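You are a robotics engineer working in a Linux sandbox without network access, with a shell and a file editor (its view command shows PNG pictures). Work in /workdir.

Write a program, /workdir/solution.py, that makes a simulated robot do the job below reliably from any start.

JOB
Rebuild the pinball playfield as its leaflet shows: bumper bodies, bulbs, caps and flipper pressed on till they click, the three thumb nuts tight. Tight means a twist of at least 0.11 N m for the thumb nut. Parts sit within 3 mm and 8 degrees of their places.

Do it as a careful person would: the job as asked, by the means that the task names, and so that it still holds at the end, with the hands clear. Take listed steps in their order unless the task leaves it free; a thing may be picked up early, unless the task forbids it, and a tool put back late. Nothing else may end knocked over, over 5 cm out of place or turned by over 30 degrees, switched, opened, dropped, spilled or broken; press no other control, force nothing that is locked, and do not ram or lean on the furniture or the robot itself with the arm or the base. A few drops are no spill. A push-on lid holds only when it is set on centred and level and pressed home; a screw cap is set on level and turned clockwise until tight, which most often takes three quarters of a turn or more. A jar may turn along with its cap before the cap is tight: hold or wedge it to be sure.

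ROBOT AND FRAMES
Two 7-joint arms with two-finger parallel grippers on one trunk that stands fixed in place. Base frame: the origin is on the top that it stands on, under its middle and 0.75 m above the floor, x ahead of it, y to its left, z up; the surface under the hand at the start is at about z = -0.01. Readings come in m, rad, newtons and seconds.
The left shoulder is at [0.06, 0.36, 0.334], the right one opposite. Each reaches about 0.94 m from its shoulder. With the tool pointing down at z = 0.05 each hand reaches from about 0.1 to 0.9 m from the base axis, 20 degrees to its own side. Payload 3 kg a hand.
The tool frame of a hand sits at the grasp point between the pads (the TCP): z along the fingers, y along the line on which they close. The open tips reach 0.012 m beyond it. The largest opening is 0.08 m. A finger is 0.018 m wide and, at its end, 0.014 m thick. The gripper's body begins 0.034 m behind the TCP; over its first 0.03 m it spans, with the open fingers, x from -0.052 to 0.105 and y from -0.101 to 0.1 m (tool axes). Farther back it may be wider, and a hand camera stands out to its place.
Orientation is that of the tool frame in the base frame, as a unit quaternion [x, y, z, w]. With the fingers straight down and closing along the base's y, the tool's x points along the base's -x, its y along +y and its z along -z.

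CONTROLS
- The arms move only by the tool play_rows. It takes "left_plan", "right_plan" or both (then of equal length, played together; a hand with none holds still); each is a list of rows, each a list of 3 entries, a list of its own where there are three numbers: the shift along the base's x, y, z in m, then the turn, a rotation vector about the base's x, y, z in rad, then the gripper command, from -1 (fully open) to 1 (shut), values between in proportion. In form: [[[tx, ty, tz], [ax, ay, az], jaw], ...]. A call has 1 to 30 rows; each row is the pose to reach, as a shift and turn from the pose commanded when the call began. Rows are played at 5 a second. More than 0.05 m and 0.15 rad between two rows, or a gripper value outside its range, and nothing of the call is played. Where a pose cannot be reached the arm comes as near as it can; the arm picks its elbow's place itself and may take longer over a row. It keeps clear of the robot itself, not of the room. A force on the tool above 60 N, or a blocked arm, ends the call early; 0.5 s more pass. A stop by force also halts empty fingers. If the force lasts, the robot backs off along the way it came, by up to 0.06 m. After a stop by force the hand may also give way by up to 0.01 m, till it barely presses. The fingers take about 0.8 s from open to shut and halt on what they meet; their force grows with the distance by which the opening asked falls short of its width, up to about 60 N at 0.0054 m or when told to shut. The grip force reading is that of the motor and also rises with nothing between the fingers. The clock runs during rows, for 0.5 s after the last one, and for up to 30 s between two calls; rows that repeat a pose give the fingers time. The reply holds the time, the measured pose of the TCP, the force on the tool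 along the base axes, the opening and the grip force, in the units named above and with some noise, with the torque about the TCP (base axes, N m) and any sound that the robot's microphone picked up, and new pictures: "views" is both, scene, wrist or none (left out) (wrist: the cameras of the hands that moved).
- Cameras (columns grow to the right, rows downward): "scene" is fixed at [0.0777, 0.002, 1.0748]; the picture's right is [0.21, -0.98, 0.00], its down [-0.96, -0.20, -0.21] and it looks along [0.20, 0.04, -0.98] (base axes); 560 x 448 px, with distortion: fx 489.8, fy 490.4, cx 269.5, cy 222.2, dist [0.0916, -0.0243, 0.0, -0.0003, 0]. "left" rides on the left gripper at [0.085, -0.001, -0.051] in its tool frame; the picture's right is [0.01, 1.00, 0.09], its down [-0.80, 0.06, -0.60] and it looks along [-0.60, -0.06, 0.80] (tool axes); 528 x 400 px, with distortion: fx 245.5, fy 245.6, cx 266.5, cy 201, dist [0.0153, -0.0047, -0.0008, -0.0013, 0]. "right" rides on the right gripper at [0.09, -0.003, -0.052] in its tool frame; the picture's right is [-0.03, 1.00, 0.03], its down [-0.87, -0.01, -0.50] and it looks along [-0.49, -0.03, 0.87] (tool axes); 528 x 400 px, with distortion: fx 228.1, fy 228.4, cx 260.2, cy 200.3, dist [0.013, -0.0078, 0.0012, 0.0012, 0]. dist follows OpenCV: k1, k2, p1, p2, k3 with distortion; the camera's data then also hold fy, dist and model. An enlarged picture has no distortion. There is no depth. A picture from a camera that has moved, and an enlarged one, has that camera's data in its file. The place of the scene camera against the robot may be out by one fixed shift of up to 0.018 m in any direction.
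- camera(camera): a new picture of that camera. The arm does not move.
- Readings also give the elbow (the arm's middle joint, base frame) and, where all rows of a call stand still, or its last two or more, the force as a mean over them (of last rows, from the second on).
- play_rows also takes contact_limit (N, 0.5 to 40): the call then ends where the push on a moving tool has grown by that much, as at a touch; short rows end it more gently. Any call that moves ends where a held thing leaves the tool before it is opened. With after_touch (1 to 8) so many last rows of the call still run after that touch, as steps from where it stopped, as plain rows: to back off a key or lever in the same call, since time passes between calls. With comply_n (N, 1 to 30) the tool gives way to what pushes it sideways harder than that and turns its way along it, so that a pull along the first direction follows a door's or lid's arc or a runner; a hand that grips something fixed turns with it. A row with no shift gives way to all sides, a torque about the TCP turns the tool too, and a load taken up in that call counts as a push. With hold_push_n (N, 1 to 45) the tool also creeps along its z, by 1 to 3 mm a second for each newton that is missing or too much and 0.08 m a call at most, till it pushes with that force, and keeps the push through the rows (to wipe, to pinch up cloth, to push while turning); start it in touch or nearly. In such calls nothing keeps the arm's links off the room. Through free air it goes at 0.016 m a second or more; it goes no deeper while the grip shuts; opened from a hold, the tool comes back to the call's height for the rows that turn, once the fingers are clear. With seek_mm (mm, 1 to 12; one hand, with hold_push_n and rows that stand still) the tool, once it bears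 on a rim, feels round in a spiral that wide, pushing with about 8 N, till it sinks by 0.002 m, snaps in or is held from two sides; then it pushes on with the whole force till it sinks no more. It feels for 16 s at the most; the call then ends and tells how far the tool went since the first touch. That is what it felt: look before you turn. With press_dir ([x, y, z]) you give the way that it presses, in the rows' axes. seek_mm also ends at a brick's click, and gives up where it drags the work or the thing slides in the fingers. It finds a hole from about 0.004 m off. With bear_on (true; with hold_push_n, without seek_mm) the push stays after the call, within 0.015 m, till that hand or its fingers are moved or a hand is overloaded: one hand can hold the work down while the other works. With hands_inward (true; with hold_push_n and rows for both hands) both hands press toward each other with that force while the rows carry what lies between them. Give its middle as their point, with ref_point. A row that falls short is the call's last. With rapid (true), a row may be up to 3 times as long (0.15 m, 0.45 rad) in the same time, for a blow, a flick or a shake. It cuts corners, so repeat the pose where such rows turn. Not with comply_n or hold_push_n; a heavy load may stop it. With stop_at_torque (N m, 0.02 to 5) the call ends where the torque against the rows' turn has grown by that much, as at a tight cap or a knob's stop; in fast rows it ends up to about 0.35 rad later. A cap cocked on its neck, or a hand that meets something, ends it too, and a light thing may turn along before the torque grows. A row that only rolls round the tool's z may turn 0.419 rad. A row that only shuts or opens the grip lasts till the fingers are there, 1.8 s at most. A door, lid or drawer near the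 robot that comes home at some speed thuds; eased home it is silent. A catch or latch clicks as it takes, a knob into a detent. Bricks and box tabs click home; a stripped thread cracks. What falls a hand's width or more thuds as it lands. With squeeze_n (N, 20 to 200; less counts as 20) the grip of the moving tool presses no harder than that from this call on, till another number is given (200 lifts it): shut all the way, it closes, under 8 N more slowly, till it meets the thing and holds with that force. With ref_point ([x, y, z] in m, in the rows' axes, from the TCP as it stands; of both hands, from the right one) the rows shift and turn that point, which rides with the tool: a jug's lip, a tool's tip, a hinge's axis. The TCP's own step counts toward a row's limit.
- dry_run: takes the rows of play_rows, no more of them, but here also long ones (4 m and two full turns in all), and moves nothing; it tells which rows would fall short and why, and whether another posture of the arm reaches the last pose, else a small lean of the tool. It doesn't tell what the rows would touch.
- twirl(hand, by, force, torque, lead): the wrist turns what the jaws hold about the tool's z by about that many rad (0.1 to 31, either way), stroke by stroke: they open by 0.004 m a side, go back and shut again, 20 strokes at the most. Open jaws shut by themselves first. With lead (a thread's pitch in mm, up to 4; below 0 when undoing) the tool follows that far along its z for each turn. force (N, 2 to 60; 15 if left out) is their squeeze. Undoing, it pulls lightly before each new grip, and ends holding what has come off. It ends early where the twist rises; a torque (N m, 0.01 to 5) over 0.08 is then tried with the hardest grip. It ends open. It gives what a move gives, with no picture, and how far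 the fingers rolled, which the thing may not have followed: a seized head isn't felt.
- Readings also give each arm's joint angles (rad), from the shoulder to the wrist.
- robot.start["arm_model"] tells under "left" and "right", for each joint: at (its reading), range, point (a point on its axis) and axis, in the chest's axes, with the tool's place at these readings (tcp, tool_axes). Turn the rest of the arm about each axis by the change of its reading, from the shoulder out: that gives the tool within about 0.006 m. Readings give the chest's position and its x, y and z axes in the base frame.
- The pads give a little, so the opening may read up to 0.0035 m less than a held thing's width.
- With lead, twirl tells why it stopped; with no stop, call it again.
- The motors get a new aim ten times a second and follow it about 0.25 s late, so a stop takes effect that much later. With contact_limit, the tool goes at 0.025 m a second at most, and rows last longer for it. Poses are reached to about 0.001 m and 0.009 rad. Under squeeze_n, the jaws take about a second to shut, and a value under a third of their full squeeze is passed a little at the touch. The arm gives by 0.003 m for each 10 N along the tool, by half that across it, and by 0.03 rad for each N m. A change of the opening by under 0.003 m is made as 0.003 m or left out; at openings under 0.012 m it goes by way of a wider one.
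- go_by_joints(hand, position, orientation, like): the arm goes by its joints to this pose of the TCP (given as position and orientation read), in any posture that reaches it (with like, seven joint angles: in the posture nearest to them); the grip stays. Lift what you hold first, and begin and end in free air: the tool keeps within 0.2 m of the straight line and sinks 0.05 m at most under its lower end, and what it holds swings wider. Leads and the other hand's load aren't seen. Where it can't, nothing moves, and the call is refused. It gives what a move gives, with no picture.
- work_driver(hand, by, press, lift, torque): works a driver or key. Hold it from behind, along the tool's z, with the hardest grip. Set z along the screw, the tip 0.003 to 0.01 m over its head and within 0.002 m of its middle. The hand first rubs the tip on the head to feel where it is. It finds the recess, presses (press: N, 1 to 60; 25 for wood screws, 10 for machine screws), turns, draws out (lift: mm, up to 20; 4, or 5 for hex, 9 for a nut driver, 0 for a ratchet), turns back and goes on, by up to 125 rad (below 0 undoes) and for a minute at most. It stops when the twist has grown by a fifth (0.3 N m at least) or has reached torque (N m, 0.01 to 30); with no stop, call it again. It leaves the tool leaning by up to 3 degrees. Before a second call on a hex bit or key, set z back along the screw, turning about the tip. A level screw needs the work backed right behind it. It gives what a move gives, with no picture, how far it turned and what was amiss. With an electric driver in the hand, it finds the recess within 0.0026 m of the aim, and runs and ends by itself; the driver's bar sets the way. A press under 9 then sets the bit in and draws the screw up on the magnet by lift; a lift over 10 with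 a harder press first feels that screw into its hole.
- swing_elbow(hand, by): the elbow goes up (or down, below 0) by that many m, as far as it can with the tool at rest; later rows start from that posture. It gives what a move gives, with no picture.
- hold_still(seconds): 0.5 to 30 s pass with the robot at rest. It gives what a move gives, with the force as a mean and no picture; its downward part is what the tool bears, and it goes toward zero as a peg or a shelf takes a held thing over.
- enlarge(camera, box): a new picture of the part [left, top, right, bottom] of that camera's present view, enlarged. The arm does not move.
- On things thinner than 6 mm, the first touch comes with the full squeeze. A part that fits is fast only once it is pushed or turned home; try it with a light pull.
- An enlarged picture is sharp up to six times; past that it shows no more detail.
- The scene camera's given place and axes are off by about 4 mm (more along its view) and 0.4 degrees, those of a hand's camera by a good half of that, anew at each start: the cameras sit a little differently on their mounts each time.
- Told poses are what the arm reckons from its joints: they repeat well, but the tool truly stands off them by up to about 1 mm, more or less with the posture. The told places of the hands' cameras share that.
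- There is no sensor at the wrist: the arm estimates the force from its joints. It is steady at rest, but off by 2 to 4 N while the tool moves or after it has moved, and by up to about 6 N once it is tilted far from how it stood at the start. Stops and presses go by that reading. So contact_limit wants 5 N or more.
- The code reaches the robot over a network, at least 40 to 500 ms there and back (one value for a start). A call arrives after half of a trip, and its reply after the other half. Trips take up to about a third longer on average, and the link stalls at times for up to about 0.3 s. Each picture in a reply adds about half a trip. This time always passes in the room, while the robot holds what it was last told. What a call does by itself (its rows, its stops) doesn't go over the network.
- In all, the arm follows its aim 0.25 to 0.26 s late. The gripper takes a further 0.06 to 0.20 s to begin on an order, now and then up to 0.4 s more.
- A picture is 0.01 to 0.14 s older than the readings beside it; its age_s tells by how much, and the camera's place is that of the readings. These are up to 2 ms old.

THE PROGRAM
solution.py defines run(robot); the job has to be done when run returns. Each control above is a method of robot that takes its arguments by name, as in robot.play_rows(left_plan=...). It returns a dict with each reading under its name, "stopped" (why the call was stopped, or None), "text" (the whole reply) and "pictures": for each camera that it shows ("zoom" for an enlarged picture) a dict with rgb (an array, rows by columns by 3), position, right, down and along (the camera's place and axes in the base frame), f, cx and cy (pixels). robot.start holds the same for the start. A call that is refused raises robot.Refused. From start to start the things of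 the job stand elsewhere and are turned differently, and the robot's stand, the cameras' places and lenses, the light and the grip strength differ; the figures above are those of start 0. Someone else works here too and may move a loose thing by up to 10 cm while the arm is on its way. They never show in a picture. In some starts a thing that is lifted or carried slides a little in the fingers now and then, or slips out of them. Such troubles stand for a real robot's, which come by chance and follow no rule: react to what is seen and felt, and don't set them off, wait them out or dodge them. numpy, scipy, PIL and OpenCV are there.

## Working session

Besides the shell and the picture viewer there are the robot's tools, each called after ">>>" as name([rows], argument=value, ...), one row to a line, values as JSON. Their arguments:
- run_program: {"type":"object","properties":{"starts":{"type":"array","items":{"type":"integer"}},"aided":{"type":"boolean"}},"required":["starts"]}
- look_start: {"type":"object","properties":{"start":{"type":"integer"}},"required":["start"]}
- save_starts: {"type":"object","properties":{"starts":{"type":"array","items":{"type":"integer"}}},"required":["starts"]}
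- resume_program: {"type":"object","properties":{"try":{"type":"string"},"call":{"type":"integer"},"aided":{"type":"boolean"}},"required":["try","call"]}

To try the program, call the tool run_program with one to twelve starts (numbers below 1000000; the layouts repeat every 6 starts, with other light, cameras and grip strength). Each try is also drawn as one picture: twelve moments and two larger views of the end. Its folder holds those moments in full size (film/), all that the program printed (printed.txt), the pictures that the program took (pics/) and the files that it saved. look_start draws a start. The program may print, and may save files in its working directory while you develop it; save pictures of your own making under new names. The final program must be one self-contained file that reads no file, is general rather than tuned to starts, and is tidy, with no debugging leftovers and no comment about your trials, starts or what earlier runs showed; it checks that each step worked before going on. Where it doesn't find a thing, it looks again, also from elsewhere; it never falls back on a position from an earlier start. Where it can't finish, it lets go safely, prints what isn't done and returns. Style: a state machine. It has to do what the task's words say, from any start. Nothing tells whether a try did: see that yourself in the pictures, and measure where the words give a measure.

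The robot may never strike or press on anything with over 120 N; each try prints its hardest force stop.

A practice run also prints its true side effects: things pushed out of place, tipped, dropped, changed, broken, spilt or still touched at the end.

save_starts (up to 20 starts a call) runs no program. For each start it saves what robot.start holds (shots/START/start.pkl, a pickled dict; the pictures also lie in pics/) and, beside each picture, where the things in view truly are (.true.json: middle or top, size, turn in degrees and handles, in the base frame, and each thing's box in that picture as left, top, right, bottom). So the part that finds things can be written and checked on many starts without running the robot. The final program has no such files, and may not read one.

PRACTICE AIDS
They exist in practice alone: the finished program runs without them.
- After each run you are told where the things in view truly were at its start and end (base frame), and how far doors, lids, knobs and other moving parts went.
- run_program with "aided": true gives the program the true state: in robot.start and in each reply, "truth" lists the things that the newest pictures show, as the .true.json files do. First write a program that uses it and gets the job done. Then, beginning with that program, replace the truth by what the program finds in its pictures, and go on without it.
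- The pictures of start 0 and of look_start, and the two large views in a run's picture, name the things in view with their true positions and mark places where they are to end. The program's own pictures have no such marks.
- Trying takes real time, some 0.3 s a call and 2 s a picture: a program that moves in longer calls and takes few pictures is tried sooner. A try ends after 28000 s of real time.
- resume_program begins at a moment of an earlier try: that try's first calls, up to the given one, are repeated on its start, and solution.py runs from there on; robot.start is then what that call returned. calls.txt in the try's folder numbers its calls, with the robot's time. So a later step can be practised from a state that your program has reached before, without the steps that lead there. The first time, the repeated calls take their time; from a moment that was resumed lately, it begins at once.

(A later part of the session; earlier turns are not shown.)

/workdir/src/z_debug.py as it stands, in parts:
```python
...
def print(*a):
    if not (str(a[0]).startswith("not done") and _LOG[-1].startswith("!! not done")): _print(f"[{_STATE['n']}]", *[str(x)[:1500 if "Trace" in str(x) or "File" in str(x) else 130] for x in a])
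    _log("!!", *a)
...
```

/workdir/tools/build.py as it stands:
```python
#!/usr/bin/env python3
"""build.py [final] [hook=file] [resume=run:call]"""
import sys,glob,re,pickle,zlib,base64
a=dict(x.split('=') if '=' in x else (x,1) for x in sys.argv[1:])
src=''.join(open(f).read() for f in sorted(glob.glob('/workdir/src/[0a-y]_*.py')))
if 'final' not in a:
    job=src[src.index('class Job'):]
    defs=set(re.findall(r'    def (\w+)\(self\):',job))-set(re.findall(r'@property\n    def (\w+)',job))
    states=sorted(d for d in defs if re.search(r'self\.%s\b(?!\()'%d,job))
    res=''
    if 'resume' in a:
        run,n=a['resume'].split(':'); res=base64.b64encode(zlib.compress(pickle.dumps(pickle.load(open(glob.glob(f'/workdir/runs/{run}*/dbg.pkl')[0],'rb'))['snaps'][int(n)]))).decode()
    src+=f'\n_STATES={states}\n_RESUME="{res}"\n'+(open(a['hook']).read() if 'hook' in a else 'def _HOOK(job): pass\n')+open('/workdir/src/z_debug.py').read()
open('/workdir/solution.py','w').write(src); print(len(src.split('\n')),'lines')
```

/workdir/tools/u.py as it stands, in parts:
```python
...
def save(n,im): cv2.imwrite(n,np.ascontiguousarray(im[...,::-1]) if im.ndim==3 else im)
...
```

```bash
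cd /workdir && cat src/c_vision.py; python3 tools/build.py final; awk 'length>120{print FILENAME": "FNR": "length}' solution.py; python3 -m pyflakes solution.py 2>&1 | head; python3 - <<'EOF'
import ast,re
s=open('/workdir/solution.py').read(); t=ast.parse(s)
names=set()
for n in ast.walk(t):
    if isinstance(n,(ast.FunctionDef,ast.ClassDef)): names.add(n.name)
    if isinstance(n,ast.Name) and isinstance(n.ctx,ast.Store): names.add(n.id)
    if isinstance(n,ast.Attribute) and isinstance(n.ctx,ast.Store): names.add(n.attr)
    if isinstance(n,ast.alias): names.add(n.asname or n.name)
    if isinstance(n,ast.arg): names.add(n.arg)
print('once:',[n for n in names if len(re.findall(r'\b%s\b'%re.escape(n),s))<2])
for f in ast.walk(t):
    if isinstance(f,ast.FunctionDef):
        st={n.id for n in ast.walk(f) if isinstance(n,ast.Name) and isinstance(n.ctx,ast.Store)}|{a.arg for a in f.args.args}
        ld={n.id for n in ast.walk(f) if isinstance(n,ast.Name) and isinstance(n.ctx,ast.Load)}
        if st-ld-{'_','self'}: print(f.name,st-ld-{'_','self'})
EOF
```

```text
# ---------------------------------------------------------------------------
# Vision: shapes are fitted to the edges in the pictures
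# ---------------------------------------------------------------------------

def gradient_tensor(rgb, blur):
    """Per pixel gx*gx, 2*gx*gy and gy*gy over the colours, in units of the grain."""
    image = cv2.GaussianBlur(rgb.astype(np.float32), (0, 0), blur)
    gx, gy = (cv2.Scharr(image, -1, *order) / 32 for order in ((1, 0), (0, 1)))
    tensor = np.dstack([(gx * gx).sum(2), 2 * (gx * gy).sum(2), (gy * gy).sum(2)])
    return tensor / np.clip(9 * np.percentile(tensor[..., 0] + tensor[..., 2], 30), 2.0, 30.0)


class View:
    """A picture without distortion, and the pose of its camera."""

    def __init__(self, picture, camera):
        self.picture, self.camera, self.eye = picture, camera, camera[:3, 3]
        self.rgb, self.f = picture["rgb"], picture["f"]
        self.middle = np.array([picture["cx"], picture["cy"]])
        self.size = np.array(self.rgb.shape[1::-1])
        self.tensor = gradient_tensor(self.rgb, 0.9)

    def project(self, points):
        local = apply(inv(self.camera), points)
        return self.middle + self.f * local[..., :2] / np.maximum(local[..., 2:], 1.0)

    def shows(self, pixels, border=3):
        return ((pixels > border) & (pixels < self.size - 1 - border)).all(-1)

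    def pixels_per_mm(self, point):
        return self.f / max(apply(inv(self.camera), point)[2], 30.0)

    def on_level(self, pixels, z):
        """Where the rays through the pixels meet the height z."""
        flat = (np.asarray(pixels) - self.middle) / self.f
        rays = flat @ self.camera[:3, :2].T + self.camera[:3, 2]
        return self.eye + rays * (z - self.eye[2]) / np.minimum(rays[..., 2:], -0.05)

    def outline(self, shape, frame, blockers=()):
        """A shape's visible edge points, their pixels and the edges' normals in the picture."""
        i = shape.visible(frame, self.eye, blockers)
        points = apply(frame, shape.points[i])
        pixels = self.project(points)
        along = self.project(points + shape.tangents[i] @ frame[:3, :3].T) - pixels
        keep = self.shows(pixels) & (norm(along, axis=1) > 0.25 * self.f / norm(points - self.eye, axis=1))
        return points[keep], pixels[keep], unit(along[keep, ::-1] * (1, -1))

    def silhouette(self, things):
        """A mask of the pixels that these (shape, pose) pairs cover."""
        mask = np.zeros(self.rgb.shape[:2], np.uint8)
        for shape, frame in things:
            for solid in shape.solids:
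                pixels = self.project(apply(frame, solid.reshape(-1, 3))).clip(-9999, 9999)
                cv2.fillConvexPoly(mask, cv2.convexHull(pixels.round().astype(np.int32)), 1)
        return mask

    def nearest_edges(self, pixels, normals, reach):
        """How far along each normal the likeliest edge lies (NaN where there is none)."""
        steps = np.arange(-reach - 0.5, reach + 0.75, 0.5)
        at = (pixels[:, None] + steps[:, None] * normals[:, None]).astype(np.float32)
        tensor = cv2.remap(self.tensor, at, None, cv2.INTER_CUBIC)
        x, y = normals.T
        across = (tensor * np.stack([x * x, x * y, y * y], 1)[:, None]).sum(2)
        g = np.sqrt(np.maximum(across, 0))
        aligned = (across > 0.8 * (tensor[..., 0] + tensor[..., 2])) & (g > 1)
        peak = aligned[:, 1:-1] & (g[:, 1:-1] >= g[:, :-2]) & (g[:, 1:-1] > g[:, 2:])
        score = peak * g[:, 1:-1] ** 0.4 * np.exp(-1.5 * (steps[1:-1] / reach) ** 2)
        best, rows = score.argmax(1) + 1, np.arange(len(pixels))
        a, b, c = g[rows, best - 1], g[rows, best], g[rows, best + 1]
        offsets = steps[best] + 0.25 * (a - c) / np.minimum(a - 2 * b + c, -1e-6)
        return np.where(peak.any(1), offsets, np.nan)


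@dataclass
class Fit:
    pose: np.ndarray
    support: float = 0.0    # the share of the shape's visible edges that the pictures bear out


def fit_shape(shape, views, start, spread, reach=1.5, blockers=(), prior=None, least=0.0):
    """Refine a pose. Spread: how far (3 x mm, 3 x degrees) it is likely to lie from the prior.

    If less than the share `least` of the shape is in sight, that counts against the fit.
    """
    prior = start if prior is None else prior
    doubt_of_size = 0.05 / shape.radius
    stiffness = 1 / np.r_[spread[:3], np.radians(spread[3:]), doubt_of_size] ** 2
    frame = start
    for share in (1, 1, 0.7, 0.5, 0.35, 0.25, 0.2):
        centre = apply(frame, shape.centre)
        slopes, gaps, widths = [], [], []
        for view in views:
            points, pixels, normals = view.outline(shape, frame, blockers)
            if len(points) < 8:
                continue
            zoom = view.pixels_per_mm(points.mean(0))
            window, noise = max(2.5, share * reach * zoom), np.hypot(0.4, 0.07 * zoom)
            local = apply(inv(view.camera), points)
            slope = np.c_[normals, -(normals * local[:, :2]).sum(1) / local[:, 2]] * view.f / local[:, 2:]
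            slope, lever = slope @ view.camera[:3, :3].T, points - centre
            slopes.append(np.c_[slope, np.cross(lever, slope), (lever * slope).sum(1)] / noise)
            gaps.append(view.nearest_edges(pixels, normals, window) / noise)
            widths.append(np.full(len(points), max(1.0, window / 4 / noise)))
        if not gaps:
            return Fit(frame)
        found = np.isfinite(np.concatenate(gaps))
        slopes, gaps, widths = (np.concatenate(x)[found] for x in (slopes, gaps, widths))
        pull = np.r_[apply(prior, shape.centre) - centre, turn_between(frame, prior), 0]
        step = np.zeros(7)
        for soft in (3, 2, 1, 1, 1):
            weights = 20 * len(views) / len(found) / (1 + ((gaps - slopes @ step) / widths / soft) ** 2)
            step = np.linalg.solve((slopes.T * weights) @ slopes + np.diag(stiffness),
                                   slopes.T @ (weights * gaps) + stiffness * pull)
        frame = twist(step[:6], centre) @ frame
    unblocked = sum(len(shape.visible(frame, view.eye)) for view in views)
    return Fit(frame, (abs(gaps - slopes @ step) < 2.5).sum() / max(len(found), least * unblocked))


def search_shape(shape, view, guesses, reach, blockers=(), detail=28, keep=4):
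    """Slide each guessed pose over the picture, by up to reach mm; return those that match best.

    The picture is shrunk till the shape has a radius of `detail` pixels.
    """
    zoom = view.pixels_per_mm(apply(guesses[0], shape.centre))
    shrink = min(1.0, detail / (shape.radius * zoom))
    small = cv2.resize(view.rgb, None, fx=shrink, fy=shrink, interpolation=cv2.INTER_AREA)
    tensor = gradient_tensor(small, 0.6)
    energy = tensor[..., 0] + tensor[..., 2] + 1e-6
    span = int(reach * zoom * shrink) + 1
    maps = []
    for a in np.arange(12) * np.pi / 12:
        across = tensor @ np.float32([np.cos(a) ** 2, np.cos(a) * np.sin(a), np.sin(a) ** 2])
        match = ((across / energy) ** 4 - 0.27) * energy / (energy + 3)
        maps.append(np.pad(cv2.GaussianBlur(match, (0, 0), 0.6), span + 1))
    windows = np.lib.stride_tricks.sliding_window_view(np.array(maps), (2 * span + 1,) * 2, (1, 2))
    ranked = []
    for guess in guesses:
        _, pixels, normals = view.outline(shape, guess, blockers)
        if len(pixels) < 10:
            continue
        cols, rows = np.round((pixels + 0.5) * shrink + 0.5).astype(int).T
        bins = np.round(np.arctan2(normals[:, 1], normals[:, 0]) * 12 / np.pi).astype(int) % 12
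        score = windows[bins, rows, cols].sum(0) / (len(pixels) + 40)
        centre = apply(guess, shape.centre)
        for _ in range(1 if len(guesses) > keep else keep):
            _, best, _, where = cv2.minMaxLoc(score)
            cv2.circle(score, where, 3, -1.0, -1)
            moved = view.on_level(view.project(centre) + (np.array(where) - span) / shrink, centre[2])
            ranked.append((best, pose(*(moved - centre)) @ guess))
    return [frame for _, frame in sorted(ranked, key=lambda r: -r[0])[:keep]]


# middle hue, hue tolerance, least saturation
HUES = {"yellow": (56, 14, 0.3), "red": (0, 22, 0.55), "blue": (220, 25, 0.35), "purple": (275, 30, 0.3),
        "green": (140, 40, 0.35), "orange": (20, 18, 0.45), "brass": (40, 25, 0.4)}
METALS = ("brass", "chrome")


def colour_mask(rgb, colour):
    hue, saturation, value = cv2.split(cv2.cvtColor(rgb.astype(np.float32) / 255, cv2.COLOR_RGB2HSV))
    if colour in HUES:
        middle, tolerance, least = HUES[colour]
        return (abs(wrap(hue - middle)) < tolerance) & (saturation > least) & (value > 0.08)
    return (saturation < 0.3) & (value > (0.6 if colour == "white" else 0.1))


def colour_share(view, shape, frame, colour):
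    """How much of a shape's silhouette has this colour."""
    inside = view.silhouette([(shape, frame)]) > 0
    return (colour_mask(view.rgb, colour) & inside).sum() / max(inside.sum(), 1)


def likely_pixels(view, colour, radius, known):
    """Where, outside the known things, a part of this colour and radius may be; the likeliest first."""
    free = cv2.dilate(view.silhouette(known), np.ones((9, 9), np.uint8)) == 0
    if colour in METALS:
        # Metal mirrors the table, so go by edges of all directions close together.
        tensor = view.tensor * (free / (view.tensor[..., 0] + view.tensor[..., 2] + 8))[..., None]
        xx, xy, yy = cv2.split(cv2.GaussianBlur(tensor, (0, 0), 0.8 * radius))
        score = (xx + yy - np.hypot(xx - yy, xy)) * radius / 12
    else:
        rgb = cv2.GaussianBlur(view.rgb, (0, 0), 1.0)
        ground = cv2.resize(cv2.medianBlur(np.ascontiguousarray(rgb[::4, ::4]), 41), tuple(view.size))
        mask = np.float32(free & colour_mask(rgb, colour) & (norm(np.float32(rgb) - ground, axis=2) > 28))
        score = cv2.GaussianBlur(mask, (0, 0), 0.6 * radius) - cv2.GaussianBlur(mask, (0, 0), 1.8 * radius)
    rows, cols = np.nonzero((score == cv2.dilate(score, np.ones((15, 15), np.uint8))) & (score > 0.08))
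    return [(cols[i], rows[i]) for i in np.argsort(-score[rows, cols])]


1888 lines
python3.13: No module named pyflakes
once: ['__str__']
```

View /workdir/runs/036_start80/film.png

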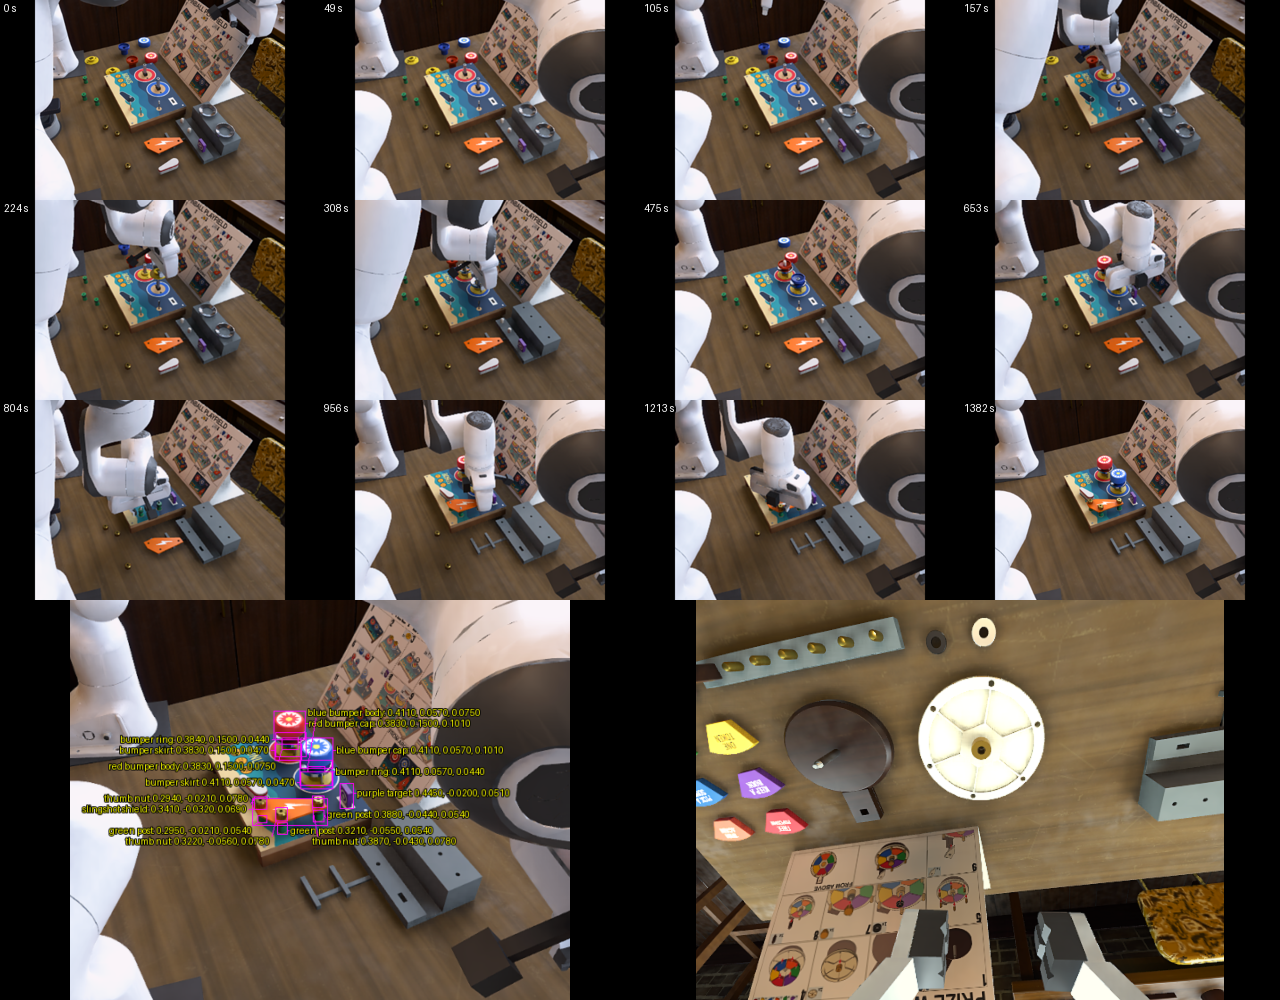

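```bash
cd /workdir && python3 tools/build.py final && grep -c -E "_LOG|pickle|_HOOK|truth|open\(" solution.py; python3 -c "import solution; print('imports', solution.run)"; md5sum solution.py; rm -rf /tmp/src_final && cp -r src /tmp/src_final; ls runs | tail -3
```

```text
1888 lines
0
imports <function run at 0x7f3e07f440e0>
5ed9f9013aa2fe21b65ba065d9c9c0e8  solution.py
036_start80
036_start81
036_start82
```

>>> run_program(starts=[83,84,85,86,87,88,89,90,91,92,93,94])

```text
start 83: the program ran to its end; ended at 1409 s after 722 calls; force stops 0; side effects: none; picture: runs/037_start83/film.png
truly, at the start (base frame, m): bumper skirt middle [0.339, 0.216, -0.002], turned -80.0 degrees; bumper ring middle [0.516, -0.202, 0.027], turned -94.0 degrees; bumper skirt middle [0.254, 0.333, -0.002], turned -112.0 degrees; bumper ring middle [0.509, -0.299, 0.027], turned -94.0 degrees; green post middle [0.202, 0.254, 0.004], turned 98.0 degrees; green post middle [0.176, 0.153, 0.004], turned 63.0 degrees; green post middle [0.231, 0.184, 0.004], turned 71.0 degrees; slingshot shield middle [0.302, -0.201, 0.002], turned -89.0 degrees; purple target middle [0.428, -0.293, 0.021], turned -94.0 degrees; red bumper body middle [0.444, 0.23, 0.011], turned 75.0 degrees; white bulb middle [0.437, -0.17, 0.014], turned 86.0 degrees; red bumper cap middle [0.525, 0.203, 0.003], turned 94.0 degrees; blue bumper body middle [0.448, 0.316, 0.011], turned 78.0 degrees; white bulb middle [0.434, -0.218, 0.014], turned 86.0 degrees; blue bumper cap middle [0.535, 0.319, 0.003], turned 89.0 degrees; thumb nut middle [0.262, -0.079, -0.003], turned 59.0 degrees
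truly, at the end (base frame, m): bumper skirt middle [0.436, 0.092, 0.041], turned -94.0 degrees; bumper ring middle [0.439, -0.007, 0.037], turned -94.0 degrees; bumper skirt middle [0.44, -0.008, 0.041], turned -94.0 degrees; bumper ring middle [0.437, 0.092, 0.037], turned -94.0 degrees; green post middle [0.303, -0.055, 0.047], turned 50.0 degrees; green post middle [0.39, -0.102, 0.047], turned 54.0 degrees; slingshot shield middle [0.347, -0.078, 0.063], turned -94.0 degrees; purple target middle [0.453, -0.093, 0.044], turned -93.0 degrees; red bumper body middle [0.436, 0.091, 0.069], turned 75.0 degrees; red bumper cap middle [0.436, 0.091, 0.096], turned 79.0 degrees; blue bumper body middle [0.44, -0.008, 0.069], turned 46.0 degrees; blue bumper cap middle [0.44, -0.008, 0.096], turned 43.0 degrees; thumb nut middle [0.303, -0.055, 0.072], turned 55.0 degrees; thumb nut middle [0.39, -0.101, 0.072], turned 108.0 degrees; thumb nut middle [0.321, -0.096, 0.072], turned 88.0 degrees; white flipper middle [0.319, 0.011, 0.046], turned -94.0 degrees

start 84: the program ran to its end; ended at 1402 s after 722 calls; force stops 0; side effects: none; picture: runs/037_start84/film.png
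truly, at the start (base frame, m): bumper skirt middle [0.358, 0.244, -0.003], turned -80.0 degrees; bumper ring middle [0.52, -0.174, 0.023], turned -93.0 degrees; bumper skirt middle [0.3, 0.359, -0.003], turned -139.0 degrees; bumper ring middle [0.515, -0.26, 0.023], turned -93.0 degrees; green post middle [0.249, 0.134, 0.003], turned 88.0 degrees; green post middle [0.207, 0.061, 0.003], turned 57.0 degrees; slingshot shield middle [0.365, -0.18, 0.002], turned -93.0 degrees; purple target middle [0.444, -0.256, 0.017], turned -93.0 degrees; red bumper body middle [0.451, 0.198, 0.009], turned 68.0 degrees; white bulb middle [0.45, -0.146, 0.012], turned 87.0 degrees; red bumper cap middle [0.539, 0.195, 0.001], turned 77.0 degrees; blue bumper body middle [0.442, 0.298, 0.009], turned 66.0 degrees; white bulb middle [0.447, -0.189, 0.012], turned 87.0 degrees; blue bumper cap middle [0.632, 0.329, 0.001], turned 63.0 degrees; thumb nut middle [0.244, -0.072, -0.003], turned 121.0 degrees; thumb nut middle [0.299, -0.238, -0.003], turned 112.0 degrees
truly, at the end (base frame, m): bumper skirt middle [0.439, 0.115, 0.035], turned -93.0 degrees; bumper ring middle [0.439, 0.115, 0.032], turned -93.0 degrees; bumper skirt middle [0.444, 0.027, 0.035], turned -94.0 degrees; bumper ring middle [0.445, 0.027, 0.032], turned -93.0 degrees; green post middle [0.324, -0.018, 0.041], turned 64.0 degrees; green post middle [0.341, -0.055, 0.041], turned 63.0 degrees; green post middle [0.402, -0.058, 0.041], turned 25.0 degrees; slingshot shield middle [0.362, -0.038, 0.055], turned -93.0 degrees; purple target middle [0.457, -0.049, 0.038], turned -93.0 degrees; red bumper body middle [0.439, 0.115, 0.061], turned 67.0 degrees; red bumper cap middle [0.439, 0.115, 0.085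], turned 63.0 degrees; blue bumper body middle [0.444, 0.026, 0.061], turned 36.0 degrees; blue bumper cap middle [0.444, 0.026, 0.085], turned 22.0 degrees; thumb nut middle [0.34, -0.054, 0.063], turned 178.0 degrees; thumb nut middle [0.323, -0.018, 0.063], turned 146.0 degrees; thumb nut middle [0.401, -0.057, 0.063], turned 158.0 degrees
press: the bulb did not click

start 85: the program ran to its end; ended at 1607 s after 787 calls; force stops 0; side effects: none; picture: runs/037_start85/film.png
truly, at the start (base frame, m): bumper skirt middle [0.349, 0.254, 0.0], turned -78.0 degrees; bumper ring middle [0.488, -0.178, 0.025], turned -93.0 degrees; bumper skirt middle [0.305, 0.343, 0.0], turned -111.0 degrees; bumper ring middle [0.483, -0.261, 0.025], turned -93.0 degrees; green post middle [0.232, 0.308, 0.006], turned 70.0 degrees; green post middle [0.207, 0.205, 0.006], turned 93.0 degrees; green post middle [0.145, 0.066, 0.006], turned 121.0 degrees; slingshot shield middle [0.313, -0.135, 0.002], turned -102.0 degrees; purple target middle [0.414, -0.257, 0.02], turned -93.0 degrees; red bumper body middle [0.427, 0.22, 0.012], turned 106.0 degrees; white bulb middle [0.42, -0.15, 0.015], turned 87.0 degrees; red bumper cap middle [0.517, 0.236, 0.004], turned 82.0 degrees; blue bumper body middle [0.434, 0.335, 0.012], turned 74.0 degrees; white bulb middle [0.417, -0.192, 0.015], turned 87.0 degrees; blue bumper cap middle [0.587, 0.342, 0.004], turned 87.0 degrees; thumb nut middle [0.246, -0.013, 0.0], turned 123.0 degrees
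truly, at the end (base frame, m): bumper skirt middle [0.411, 0.111, 0.038], turned -94.0 degrees; bumper ring middle [0.411, 0.11, 0.035], turned -94.0 degrees; bumper skirt middle [0.414, 0.025, 0.038], turned -93.0 degrees; bumper ring middle [0.415, 0.025, 0.035], turned -93.0 degrees; green post middle [0.296, -0.017, 0.043], turned 25.0 degrees; green post middle [0.373, -0.058, 0.043], turned 92.0 degrees; slingshot shield middle [0.335, -0.038, 0.057], turned -94.0 degrees; red bumper body middle [0.41, 0.11, 0.062], turned 92.0 degrees; red bumper cap middle [0.41, 0.11, 0.085], turned 51.0 degrees; blue bumper body middle [0.415, 0.024, 0.062], turned 28.0 degrees; blue bumper cap middle [0.415, 0.024, 0.085], turned 36.0 degrees; thumb nut middle [0.296, -0.018, 0.065], turned 9.0 degrees; thumb nut middle [0.313, -0.054, 0.065], turned -83.0 degrees; thumb nut middle [0.372, -0.057, 0.065], turned -41.0 degrees; white flipper middle [0.31, 0.04, 0.042], turned -94.0 degrees; cream wheel middle [0.342, -0.569, 0.013], turned -81.0 degrees
approach: the flipper is not where it was

start 86: the program ran to its end; ended at 1551 s after 739 calls; force stops 1, the hardest at 60 N; side effects: none; picture: runs/037_start86/film.png
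truly, at the start (base frame, m): bumper skirt middle [0.267, 0.253, 0.006], turned -59.0 degrees; bumper ring middle [0.534, -0.113, 0.034], turned -79.0 degrees; bumper skirt middle [0.187, 0.358, 0.006], turned -146.0 degrees; bumper ring middle [0.551, -0.206, 0.034], turned -79.0 degrees; green post middle [0.152, 0.215, 0.012], turned 69.0 degrees; green post middle [0.184, 0.076, 0.012], turned 74.0 degrees; green post middle [0.141, 0.116, 0.012], turned 96.0 degrees; slingshot shield middle [0.37, -0.163, 0.011], turned -76.0 degrees; purple target middle [0.474, -0.22, 0.028], turned -79.0 degrees; red bumper body middle [0.355, 0.27, 0.019], turned 117.0 degrees; white bulb middle [0.452, -0.102, 0.022], turned 101.0 degrees; red bumper cap middle [0.444, 0.298, 0.01], turned 95.0 degrees; blue bumper body middle [0.338, 0.378, 0.019], turned 91.0 degrees; white bulb middle [0.461, -0.148, 0.022], turned 101.0 degrees; blue bumper cap middle [0.442, 0.428, 0.01], turned 77.0 degrees; thumb nut middle [0.233, -0.085, 0.005], turned 126.0 degrees
truly, at the end (base frame, m): bumper skirt middle [0.383, 0.15, 0.047], turned -79.0 degrees; bumper ring middle [0.383, 0.15, 0.044], turned -79.0 degrees; bumper skirt middle [0.411, 0.057, 0.047], turned 101.0 degrees; bumper ring middle [0.411, 0.058, 0.044], turned -79.0 degrees; green post middle [0.294, -0.022, 0.054], turned 55.0 degrees; slingshot shield middle [0.341, -0.033, 0.069], turned -79.0 degrees; purple target middle [0.445, -0.02, 0.051], turned -78.0 degrees; red bumper cap middle [0.383, 0.15, 0.101], turned 67.0 degrees; blue bumper cap middle [0.411, 0.057, 0.101], turned 29.0 degrees; thumb nut middle [0.322, -0.056, 0.078], turned 93.0 degrees; thumb nut middle [0.387, -0.043, 0.078], turned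 93.0 degrees; thumb nut middle [0.294, -0.021, 0.078], turned 108.0 degrees; white flipper middle [0.293, 0.045, 0.053], turned -80.0 degrees; cream wheel middle [0.479, -0.535, 0.017], turned -67.0 degrees; thrust bearing middle [0.328, -0.536, 0.003], turned 101.0 degrees; black spacer middle [0.34, -0.6, 0.003], turned 101.0 degrees
approach: the skirt is not where it was

start 87: the program ran to its end; ended at 1536 s after 766 calls; force stops 0; side effects: none; picture: runs/037_start87/film.png
truly, at the start (base frame, m): bumper skirt middle [0.384, 0.201, -0.001], turned -78.0 degrees; bumper ring middle [0.498, -0.227, 0.025], turned -100.0 degrees; bumper skirt middle [0.333, 0.341, -0.001], turned -123.0 degrees; bumper ring middle [0.483, -0.315, 0.025], turned -100.0 degrees; green post middle [0.237, 0.167, 0.005], turned 103.0 degrees; green post middle [0.233, 0.077, 0.005], turned 89.0 degrees; green post middle [0.273, 0.134, 0.005], turned 56.0 degrees; slingshot shield middle [0.339, -0.216, 0.004], turned -100.0 degrees; purple target middle [0.41, -0.302, 0.02], turned -100.0 degrees; red bumper body middle [0.484, 0.203, 0.011], turned 90.0 degrees; white bulb middle [0.429, -0.191, 0.014], turned 80.0 degrees; red bumper cap middle [0.563, 0.157, 0.003], turned 78.0 degrees; blue bumper body middle [0.498, 0.27, 0.011], turned 84.0 degrees; white bulb middle [0.422, -0.235, 0.014], turned 80.0 degrees; blue bumper cap middle [0.602, 0.299, 0.003], turned 105.0 degrees; thumb nut middle [0.188, 0.005, -0.001], turned 90.0 degrees
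truly, at the end (base frame, m): bumper skirt middle [0.449, 0.069, 0.038], turned -100.0 degrees; bumper ring middle [0.449, 0.07, 0.035], turned -100.0 degrees; bumper skirt middle [0.444, -0.021, 0.038], turned -100.0 degrees; bumper ring middle [0.444, -0.021, 0.035], turned -100.0 degrees; green post middle [0.391, -0.102, 0.044], turned 72.0 degrees; green post middle [0.315, -0.052, 0.044], turned 54.0 degrees; slingshot shield middle [0.353, -0.077, 0.059], turned -100.0 degrees; purple target middle [0.449, -0.1, 0.041], turned -101.0 degrees; red bumper body middle [0.449, 0.069, 0.064], turned 91.0 degrees; red bumper cap middle [0.449, 0.069, 0.089], turned 62.0 degrees; blue bumper body middle [0.444, -0.021, 0.064], turned 52.0 degrees; blue bumper cap middle [0.444, -0.021, 0.089], turned 60.0 degrees; thumb nut middle [0.391, -0.102, 0.067], turned -86.0 degrees; thumb nut middle [0.315, -0.052, 0.067], turned -53.0 degrees; thumb nut middle [0.329, -0.091, 0.067], turned -103.0 degrees; white flipper middle [0.336, 0.006, 0.043], turned -99.0 degrees
approach: the skirt is not where it was

start 88: the program ran to its end; ended at 1565 s after 769 calls; force stops 0; side effects: none; picture: runs/037_start88/film.png
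truly, at the start (base frame, m): bumper skirt middle [0.331, 0.252, -0.002], turned -63.0 degrees; bumper ring middle [0.506, -0.158, 0.025], turned -91.0 degrees; bumper skirt middle [0.295, 0.397, -0.002], turned -126.0 degrees; bumper ring middle [0.504, -0.248, 0.025], turned -91.0 degrees; green post middle [0.235, 0.284, 0.004], turned 109.0 degrees; green post middle [0.219, 0.109, 0.004], turned 54.0 degrees; green post middle [0.146, 0.111, 0.004], turned 114.0 degrees; slingshot shield middle [0.344, -0.17, 0.003], turned -91.0 degrees; purple target middle [0.429, -0.246, 0.02], turned -91.0 degrees; red bumper body middle [0.415, 0.236, 0.011], turned 84.0 degrees; white bulb middle [0.432, -0.132, 0.014], turned 89.0 degrees; red bumper cap middle [0.491, 0.27, 0.003], turned 97.0 degrees; blue bumper body middle [0.43, 0.36, 0.011], turned 104.0 degrees; white bulb middle [0.431, -0.176, 0.014], turned 89.0 degrees; blue bumper cap middle [0.528, 0.384, 0.003], turned 108.0 degrees; thumb nut middle [0.198, -0.056, -0.002], turned 120.0 degrees
truly, at the end (base frame, m): bumper skirt middle [0.415, 0.129, 0.038], turned -91.0 degrees; bumper ring middle [0.415, 0.129, 0.035], turned -91.0 degrees; bumper skirt middle [0.422, 0.037, 0.038], turned 89.0 degrees; bumper ring middle [0.423, 0.038, 0.035], turned -91.0 degrees; green post middle [0.298, -0.013, 0.044], turned 77.0 degrees; green post middle [0.317, -0.05, 0.044], turned 62.0 degrees; slingshot shield middle [0.339, -0.032, 0.059], turned -91.0 degrees; purple target middle [0.438, -0.041, 0.041], turned -92.0 degrees; red bumper body middle [0.415, 0.129, 0.065], turned 86.0 degrees; red bumper cap middle [0.415, 0.129, 0.09], turned 68.0 degrees; blue bumper body middle [0.423, 0.037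, 0.065], turned 61.0 degrees; blue bumper cap middle [0.423, 0.037, 0.09], turned 59.0 degrees; thumb nut middle [0.317, -0.05, 0.068], turned -176.0 degrees; thumb nut middle [0.298, -0.013, 0.068], turned 107.0 degrees; thumb nut middle [0.381, -0.052, 0.068], turned 154.0 degrees; white flipper middle [0.31, 0.049, 0.043], turned -92.0 degrees
press: the bulb did not click
press: the bulb did not click

start 89: the program ran to its end; ended at 1460 s after 766 calls; force stops 0; side effects: none; picture: runs/037_start89/film.png
truly, at the start (base frame, m): bumper skirt middle [0.339, 0.216, -0.002], turned -80.0 degrees; bumper ring middle [0.516, -0.202, 0.027], turned -94.0 degrees; bumper skirt middle [0.254, 0.333, -0.002], turned -112.0 degrees; bumper ring middle [0.509, -0.298, 0.027], turned -94.0 degrees; green post middle [0.202, 0.254, 0.004], turned 98.0 degrees; green post middle [0.176, 0.153, 0.004], turned 63.0 degrees; green post middle [0.231, 0.184, 0.004], turned 71.0 degrees; slingshot shield middle [0.302, -0.201, 0.002], turned -89.0 degrees; purple target middle [0.429, -0.293, 0.021], turned -94.0 degrees; red bumper body middle [0.444, 0.23, 0.011], turned 75.0 degrees; white bulb middle [0.438, -0.17, 0.014], turned 86.0 degrees; red bumper cap middle [0.525, 0.203, 0.003], turned 94.0 degrees; blue bumper body middle [0.448, 0.316, 0.011], turned 78.0 degrees; white bulb middle [0.434, -0.218, 0.014], turned 86.0 degrees; blue bumper cap middle [0.535, 0.319, 0.003], turned 89.0 degrees; thumb nut middle [0.262, -0.079, -0.003], turned 59.0 degrees
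truly, at the end (base frame, m): bumper skirt middle [0.436, 0.092, 0.041], turned -94.0 degrees; bumper ring middle [0.439, -0.008, 0.037], turned -94.0 degrees; bumper skirt middle [0.44, -0.007, 0.041], turned -94.0 degrees; bumper ring middle [0.436, 0.091, 0.037], turned -94.0 degrees; green post middle [0.303, -0.055, 0.047], turned 82.0 degrees; green post middle [0.322, -0.096, 0.047], turned 32.0 degrees; green post middle [0.39, -0.101, 0.047], turned 39.0 degrees; slingshot shield middle [0.346, -0.078, 0.063], turned -94.0 degrees; purple target middle [0.453, -0.093, 0.044], turned -95.0 degrees; red bumper body middle [0.436, 0.092, 0.069], turned 74.0 degrees; red bumper cap middle [0.436, 0.092, 0.096], turned 79.0 degrees; blue bumper body middle [0.44, -0.008, 0.069], turned 32.0 degrees; blue bumper cap middle [0.44, -0.008, 0.096], turned 44.0 degrees; thumb nut middle [0.303, -0.055, 0.072], turned 73.0 degrees; thumb nut middle [0.321, -0.096, 0.072], turned 106.0 degrees; thumb nut middle [0.39, -0.101, 0.072], turned 92.0 degrees
approach: the nut is not where it was

start 90: the program ran to its end; ended at 1381 s after 692 calls; force stops 0; side effects: none; picture: runs/037_start90/film.png
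truly, at the start (base frame, m): bumper skirt middle [0.358, 0.244, -0.003], turned -80.0 degrees; bumper ring middle [0.52, -0.174, 0.023], turned -93.0 degrees; bumper skirt middle [0.3, 0.359, -0.003], turned -139.0 degrees; bumper ring middle [0.515, -0.26, 0.023], turned -93.0 degrees; green post middle [0.169, 0.181, 0.003], turned 95.0 degrees; green post middle [0.249, 0.134, 0.003], turned 88.0 degrees; green post middle [0.207, 0.061, 0.003], turned 57.0 degrees; slingshot shield middle [0.365, -0.18, 0.002], turned -93.0 degrees; purple target middle [0.444, -0.256, 0.017], turned -93.0 degrees; red bumper body middle [0.451, 0.198, 0.009], turned 68.0 degrees; white bulb middle [0.45, -0.146, 0.012], turned 87.0 degrees; red bumper cap middle [0.54, 0.195, 0.001], turned 77.0 degrees; blue bumper body middle [0.442, 0.298, 0.009], turned 66.0 degrees; white bulb middle [0.447, -0.189, 0.012], turned 87.0 degrees; blue bumper cap middle [0.633, 0.329, 0.001], turned 63.0 degrees; thumb nut middle [0.17, -0.008, -0.003], turned 115.0 degrees
truly, at the end (base frame, m): bumper skirt middle [0.439, 0.115, 0.035], turned -94.0 degrees; bumper ring middle [0.44, 0.115, 0.032], turned -93.0 degrees; bumper skirt middle [0.444, 0.026, 0.035], turned -94.0 degrees; bumper ring middle [0.444, 0.026, 0.032], turned -93.0 degrees; green post middle [0.323, -0.018, 0.041], turned 64.0 degrees; green post middle [0.34, -0.055, 0.041], turned 75.0 degrees; slingshot shield middle [0.362, -0.038, 0.055], turned -93.0 degrees; red bumper body middle [0.439, 0.115, 0.061], turned 70.0 degrees; red bumper cap middle [0.439, 0.115, 0.085], turned 62.0 degrees; blue bumper body middle [0.444, 0.026, 0.061], turned 37.0 degrees; blue bumper cap middle [0.444, 0.026, 0.085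], turned 34.0 degrees; thumb nut middle [0.34, -0.054, 0.063], turned 166.0 degrees; thumb nut middle [0.323, -0.018, 0.063], turned 157.0 degrees; white flipper middle [0.337, 0.041, 0.04], turned -93.0 degrees; cream wheel middle [0.374, -0.567, 0.009], turned -81.0 degrees; leaflet middle [0.613, -0.808, 0.12], turned -93.0 degrees

start 91: the program ran to its end; ended at 1543 s after 736 calls; force stops 1, the hardest at 80 N; side effects: none; picture: runs/037_start91/film.png
truly, at the start (base frame, m): bumper skirt middle [0.349, 0.254, 0.0], turned -78.0 degrees; bumper ring middle [0.488, -0.178, 0.025], turned -94.0 degrees; bumper skirt middle [0.305, 0.342, 0.0], turned -111.0 degrees; bumper ring middle [0.483, -0.262, 0.025], turned -94.0 degrees; green post middle [0.232, 0.308, 0.006], turned 70.0 degrees; green post middle [0.207, 0.205, 0.006], turned 93.0 degrees; green post middle [0.145, 0.066, 0.006], turned 121.0 degrees; slingshot shield middle [0.313, -0.135, 0.002], turned -102.0 degrees; purple target middle [0.413, -0.257, 0.02], turned -94.0 degrees; red bumper body middle [0.427, 0.219, 0.012], turned 106.0 degrees; white bulb middle [0.42, -0.151, 0.015], turned 86.0 degrees; red bumper cap middle [0.517, 0.236, 0.004], turned 82.0 degrees; blue bumper body middle [0.434, 0.335, 0.012], turned 74.0 degrees; white bulb middle [0.417, -0.192, 0.015], turned 86.0 degrees; blue bumper cap middle [0.587, 0.342, 0.004], turned 87.0 degrees; thumb nut middle [0.246, -0.013, 0.0], turned 123.0 degrees
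truly, at the end (base frame, m): bumper skirt middle [0.411, 0.11, 0.038], turned -95.0 degrees; bumper ring middle [0.411, 0.111, 0.035], turned -94.0 degrees; bumper skirt middle [0.415, 0.024, 0.038], turned -94.0 degrees; bumper ring middle [0.415, 0.024, 0.035], turned -94.0 degrees; green post middle [0.296, -0.018, 0.043], turned 26.0 degrees; green post middle [0.373, -0.057, 0.043], turned 79.0 degrees; slingshot shield middle [0.334, -0.038, 0.057], turned -93.0 degrees; purple target middle [0.427, -0.049, 0.041], turned -93.0 degrees; red bumper body middle [0.41, 0.11, 0.062], turned 92.0 degrees; red bumper cap middle [0.41, 0.11, 0.085], turned 48.0 degrees; blue bumper body middle [0.415, 0.024, 0.062], turned 28.0 degrees; blue bumper cap middle [0.415, 0.024, 0.085], turned 43.0 degrees; thumb nut middle [0.296, -0.018, 0.065], turned 102.0 degrees; thumb nut middle [0.313, -0.054, 0.065], turned -95.0 degrees; thumb nut middle [0.372, -0.057, 0.065], turned -39.0 degrees; white flipper middle [0.31, 0.04, 0.042], turned -94.0 degrees

start 92: the program ran to its end; ended at 1303 s after 703 calls; force stops 1, the hardest at 60 N; side effects: none; picture: runs/037_start92/film.png
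truly, at the start (base frame, m): bumper skirt middle [0.267, 0.253, 0.006], turned -59.0 degrees; bumper ring middle [0.534, -0.113, 0.034], turned -79.0 degrees; bumper skirt middle [0.187, 0.358, 0.006], turned -146.0 degrees; bumper ring middle [0.551, -0.206, 0.034], turned -79.0 degrees; green post middle [0.152, 0.215, 0.012], turned 69.0 degrees; green post middle [0.184, 0.076, 0.012], turned 74.0 degrees; green post middle [0.141, 0.116, 0.012], turned 96.0 degrees; slingshot shield middle [0.37, -0.163, 0.011], turned -76.0 degrees; purple target middle [0.474, -0.22, 0.028], turned -79.0 degrees; red bumper body middle [0.355, 0.27, 0.019], turned 117.0 degrees; white bulb middle [0.452, -0.102, 0.022], turned 101.0 degrees; red bumper cap middle [0.444, 0.298, 0.01], turned 95.0 degrees; blue bumper body middle [0.338, 0.378, 0.019], turned 91.0 degrees; white bulb middle [0.461, -0.148, 0.022], turned 101.0 degrees; blue bumper cap middle [0.442, 0.428, 0.01], turned 77.0 degrees; thumb nut middle [0.233, -0.085, 0.005], turned 126.0 degrees
truly, at the end (base frame, m): bumper skirt middle [0.383, 0.15, 0.047], turned -79.0 degrees; bumper ring middle [0.383, 0.15, 0.044], turned -79.0 degrees; bumper skirt middle [0.411, 0.057, 0.047], turned 101.0 degrees; bumper ring middle [0.411, 0.057, 0.044], turned -79.0 degrees; green post middle [0.294, -0.021, 0.054], turned 53.0 degrees; green post middle [0.388, -0.043, 0.054], turned 43.0 degrees; green post middle [0.322, -0.056, 0.054], turned 66.0 degrees; slingshot shield middle [0.341, -0.033, 0.069], turned -80.0 degrees; purple target middle [0.445, -0.02, 0.051], turned -80.0 degrees; red bumper body middle [0.383, 0.15, 0.075], turned 116.0 degrees; red bumper cap middle [0.383, 0.15, 0.101],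 turned 64.0 degrees; blue bumper body middle [0.411, 0.057, 0.075], turned 67.0 degrees; blue bumper cap middle [0.411, 0.057, 0.101], turned 28.0 degrees; thumb nut middle [0.322, -0.056, 0.078], turned 87.0 degrees; thumb nut middle [0.387, -0.043, 0.078], turned 70.0 degrees; thumb nut middle [0.294, -0.021, 0.078], turned 107.0 degrees

start 93: the program ran to its end; ended at 1595 s after 728 calls; force stops 1, the hardest at 60 N; side effects: none; picture: runs/037_start93/film.png
truly, at the start (base frame, m): bumper skirt middle [0.384, 0.201, -0.001], turned -78.0 degrees; bumper ring middle [0.498, -0.227, 0.025], turned -100.0 degrees; bumper skirt middle [0.333, 0.341, -0.001], turned -123.0 degrees; bumper ring middle [0.483, -0.315, 0.025], turned -100.0 degrees; green post middle [0.237, 0.167, 0.005], turned 103.0 degrees; green post middle [0.233, 0.077, 0.005], turned 89.0 degrees; green post middle [0.273, 0.134, 0.005], turned 56.0 degrees; slingshot shield middle [0.339, -0.216, 0.004], turned -100.0 degrees; purple target middle [0.41, -0.302, 0.02], turned -100.0 degrees; red bumper body middle [0.484, 0.203, 0.011], turned 90.0 degrees; white bulb middle [0.429, -0.191, 0.014], turned 80.0 degrees; red bumper cap middle [0.563, 0.157, 0.003], turned 78.0 degrees; blue bumper body middle [0.498, 0.27, 0.011], turned 84.0 degrees; white bulb middle [0.422, -0.235, 0.014], turned 80.0 degrees; blue bumper cap middle [0.602, 0.299, 0.003], turned 105.0 degrees; thumb nut middle [0.188, 0.005, -0.001], turned 90.0 degrees
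truly, at the end (base frame, m): bumper skirt middle [0.45, 0.069, 0.038], turned -99.0 degrees; bumper ring middle [0.443, -0.021, 0.035], turned -100.0 degrees; bumper skirt middle [0.444, -0.021, 0.038], turned -99.0 degrees; bumper ring middle [0.45, 0.069, 0.035], turned -100.0 degrees; green post middle [0.391, -0.102, 0.044], turned 61.0 degrees; green post middle [0.316, -0.052, 0.044], turned 56.0 degrees; slingshot shield middle [0.353, -0.077, 0.059], turned -100.0 degrees; purple target middle [0.449, -0.1, 0.041], turned -98.0 degrees; red bumper body middle [0.449, 0.069, 0.064], turned 91.0 degrees; red bumper cap middle [0.449, 0.069, 0.089], turned 65.0 degrees; blue bumper body middle [0.444, -0.021, 0.064], turned 53.0 degrees; blue bumper cap middle [0.444, -0.021, 0.089], turned 59.0 degrees; thumb nut middle [0.391, -0.102, 0.067], turned -82.0 degrees; thumb nut middle [0.315, -0.052, 0.067], turned -57.0 degrees; thumb nut middle [0.329, -0.091, 0.067], turned -106.0 degrees; white flipper middle [0.336, 0.006, 0.043], turned -99.0 degrees
approach: the target is not where it was

start 94: the program ran to its end; ended at 1443 s after 718 calls; force stops 0; side effects: none; picture: runs/037_start94/film.png
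truly, at the start (base frame, m): bumper skirt middle [0.331, 0.252, -0.002], turned -63.0 degrees; bumper ring middle [0.506, -0.158, 0.025], turned -91.0 degrees; bumper skirt middle [0.295, 0.397, -0.002], turned -126.0 degrees; bumper ring middle [0.504, -0.248, 0.025], turned -91.0 degrees; green post middle [0.235, 0.284, 0.004], turned 109.0 degrees; green post middle [0.219, 0.109, 0.004], turned 54.0 degrees; green post middle [0.146, 0.111, 0.004], turned 114.0 degrees; slingshot shield middle [0.344, -0.17, 0.003], turned -91.0 degrees; purple target middle [0.429, -0.246, 0.02], turned -91.0 degrees; red bumper body middle [0.415, 0.236, 0.011], turned 84.0 degrees; white bulb middle [0.432, -0.132, 0.014], turned 89.0 degrees; red bumper cap middle [0.491, 0.27, 0.003], turned 97.0 degrees; blue bumper body middle [0.43, 0.36, 0.011], turned 104.0 degrees; white bulb middle [0.431, -0.176, 0.014], turned 89.0 degrees; blue bumper cap middle [0.528, 0.384, 0.003], turned 108.0 degrees; thumb nut middle [0.198, -0.056, -0.002], turned 120.0 degrees
truly, at the end (base frame, m): bumper skirt middle [0.415, 0.129, 0.038], turned 89.0 degrees; bumper ring middle [0.415, 0.129, 0.035], turned -91.0 degrees; bumper skirt middle [0.423, 0.037, 0.038], turned -91.0 degrees; bumper ring middle [0.422, 0.037, 0.035], turned -91.0 degrees; green post middle [0.297, -0.013, 0.044], turned 27.0 degrees; green post middle [0.317, -0.051, 0.044], turned 37.0 degrees; slingshot shield middle [0.338, -0.032, 0.059], turned -91.0 degrees; purple target middle [0.439, -0.041, 0.041], turned -91.0 degrees; red bumper body middle [0.415, 0.129, 0.065], turned 68.0 degrees; red bumper cap middle [0.415, 0.129, 0.09], turned 78.0 degrees; blue bumper body middle [0.423, 0.037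, 0.065], turned 57.0 degrees; blue bumper cap middle [0.423, 0.037, 0.09], turned 66.0 degrees; thumb nut middle [0.317, -0.05, 0.068], turned -174.0 degrees; thumb nut middle [0.298, -0.013, 0.068], turned 107.0 degrees; thumb nut middle [0.381, -0.052, 0.068], turned 156.0 degrees; white flipper middle [0.31, 0.049, 0.043], turned -91.0 degrees
```

```bash
cd /workdir && ls runs/037_start90/film | tail -4; python3 - <<'EOF'
from PIL import Image, ImageDraw
import glob, numpy as np
W=Image.new('RGB',(1600,1080))
for k,s in enumerate(range(83,95)):
    fs=sorted(glob.glob(f'/workdir/runs/037_start{s}/film/*'))
    im=Image.open(fs[11]).convert('RGB'); w,h=im.size
    c=im.crop((int(.24*w),int(.2*h),int(.64*w),int(.2*h+.36*w))).resize((400,360),Image.LANCZOS)
    ImageDraw.Draw(c).text((4,4),str(s),fill='yellow'); W.paste(c,(k%4*400,k//4*360))
print(fs[11],im.size); W.save('/tmp/ends.png')
EOF
```

```text
08_763s.png
09_964s.png
10_1176s.png
11_1381s.png
/workdir/runs/037_start94/film/11_1443s.png (640, 400)
```

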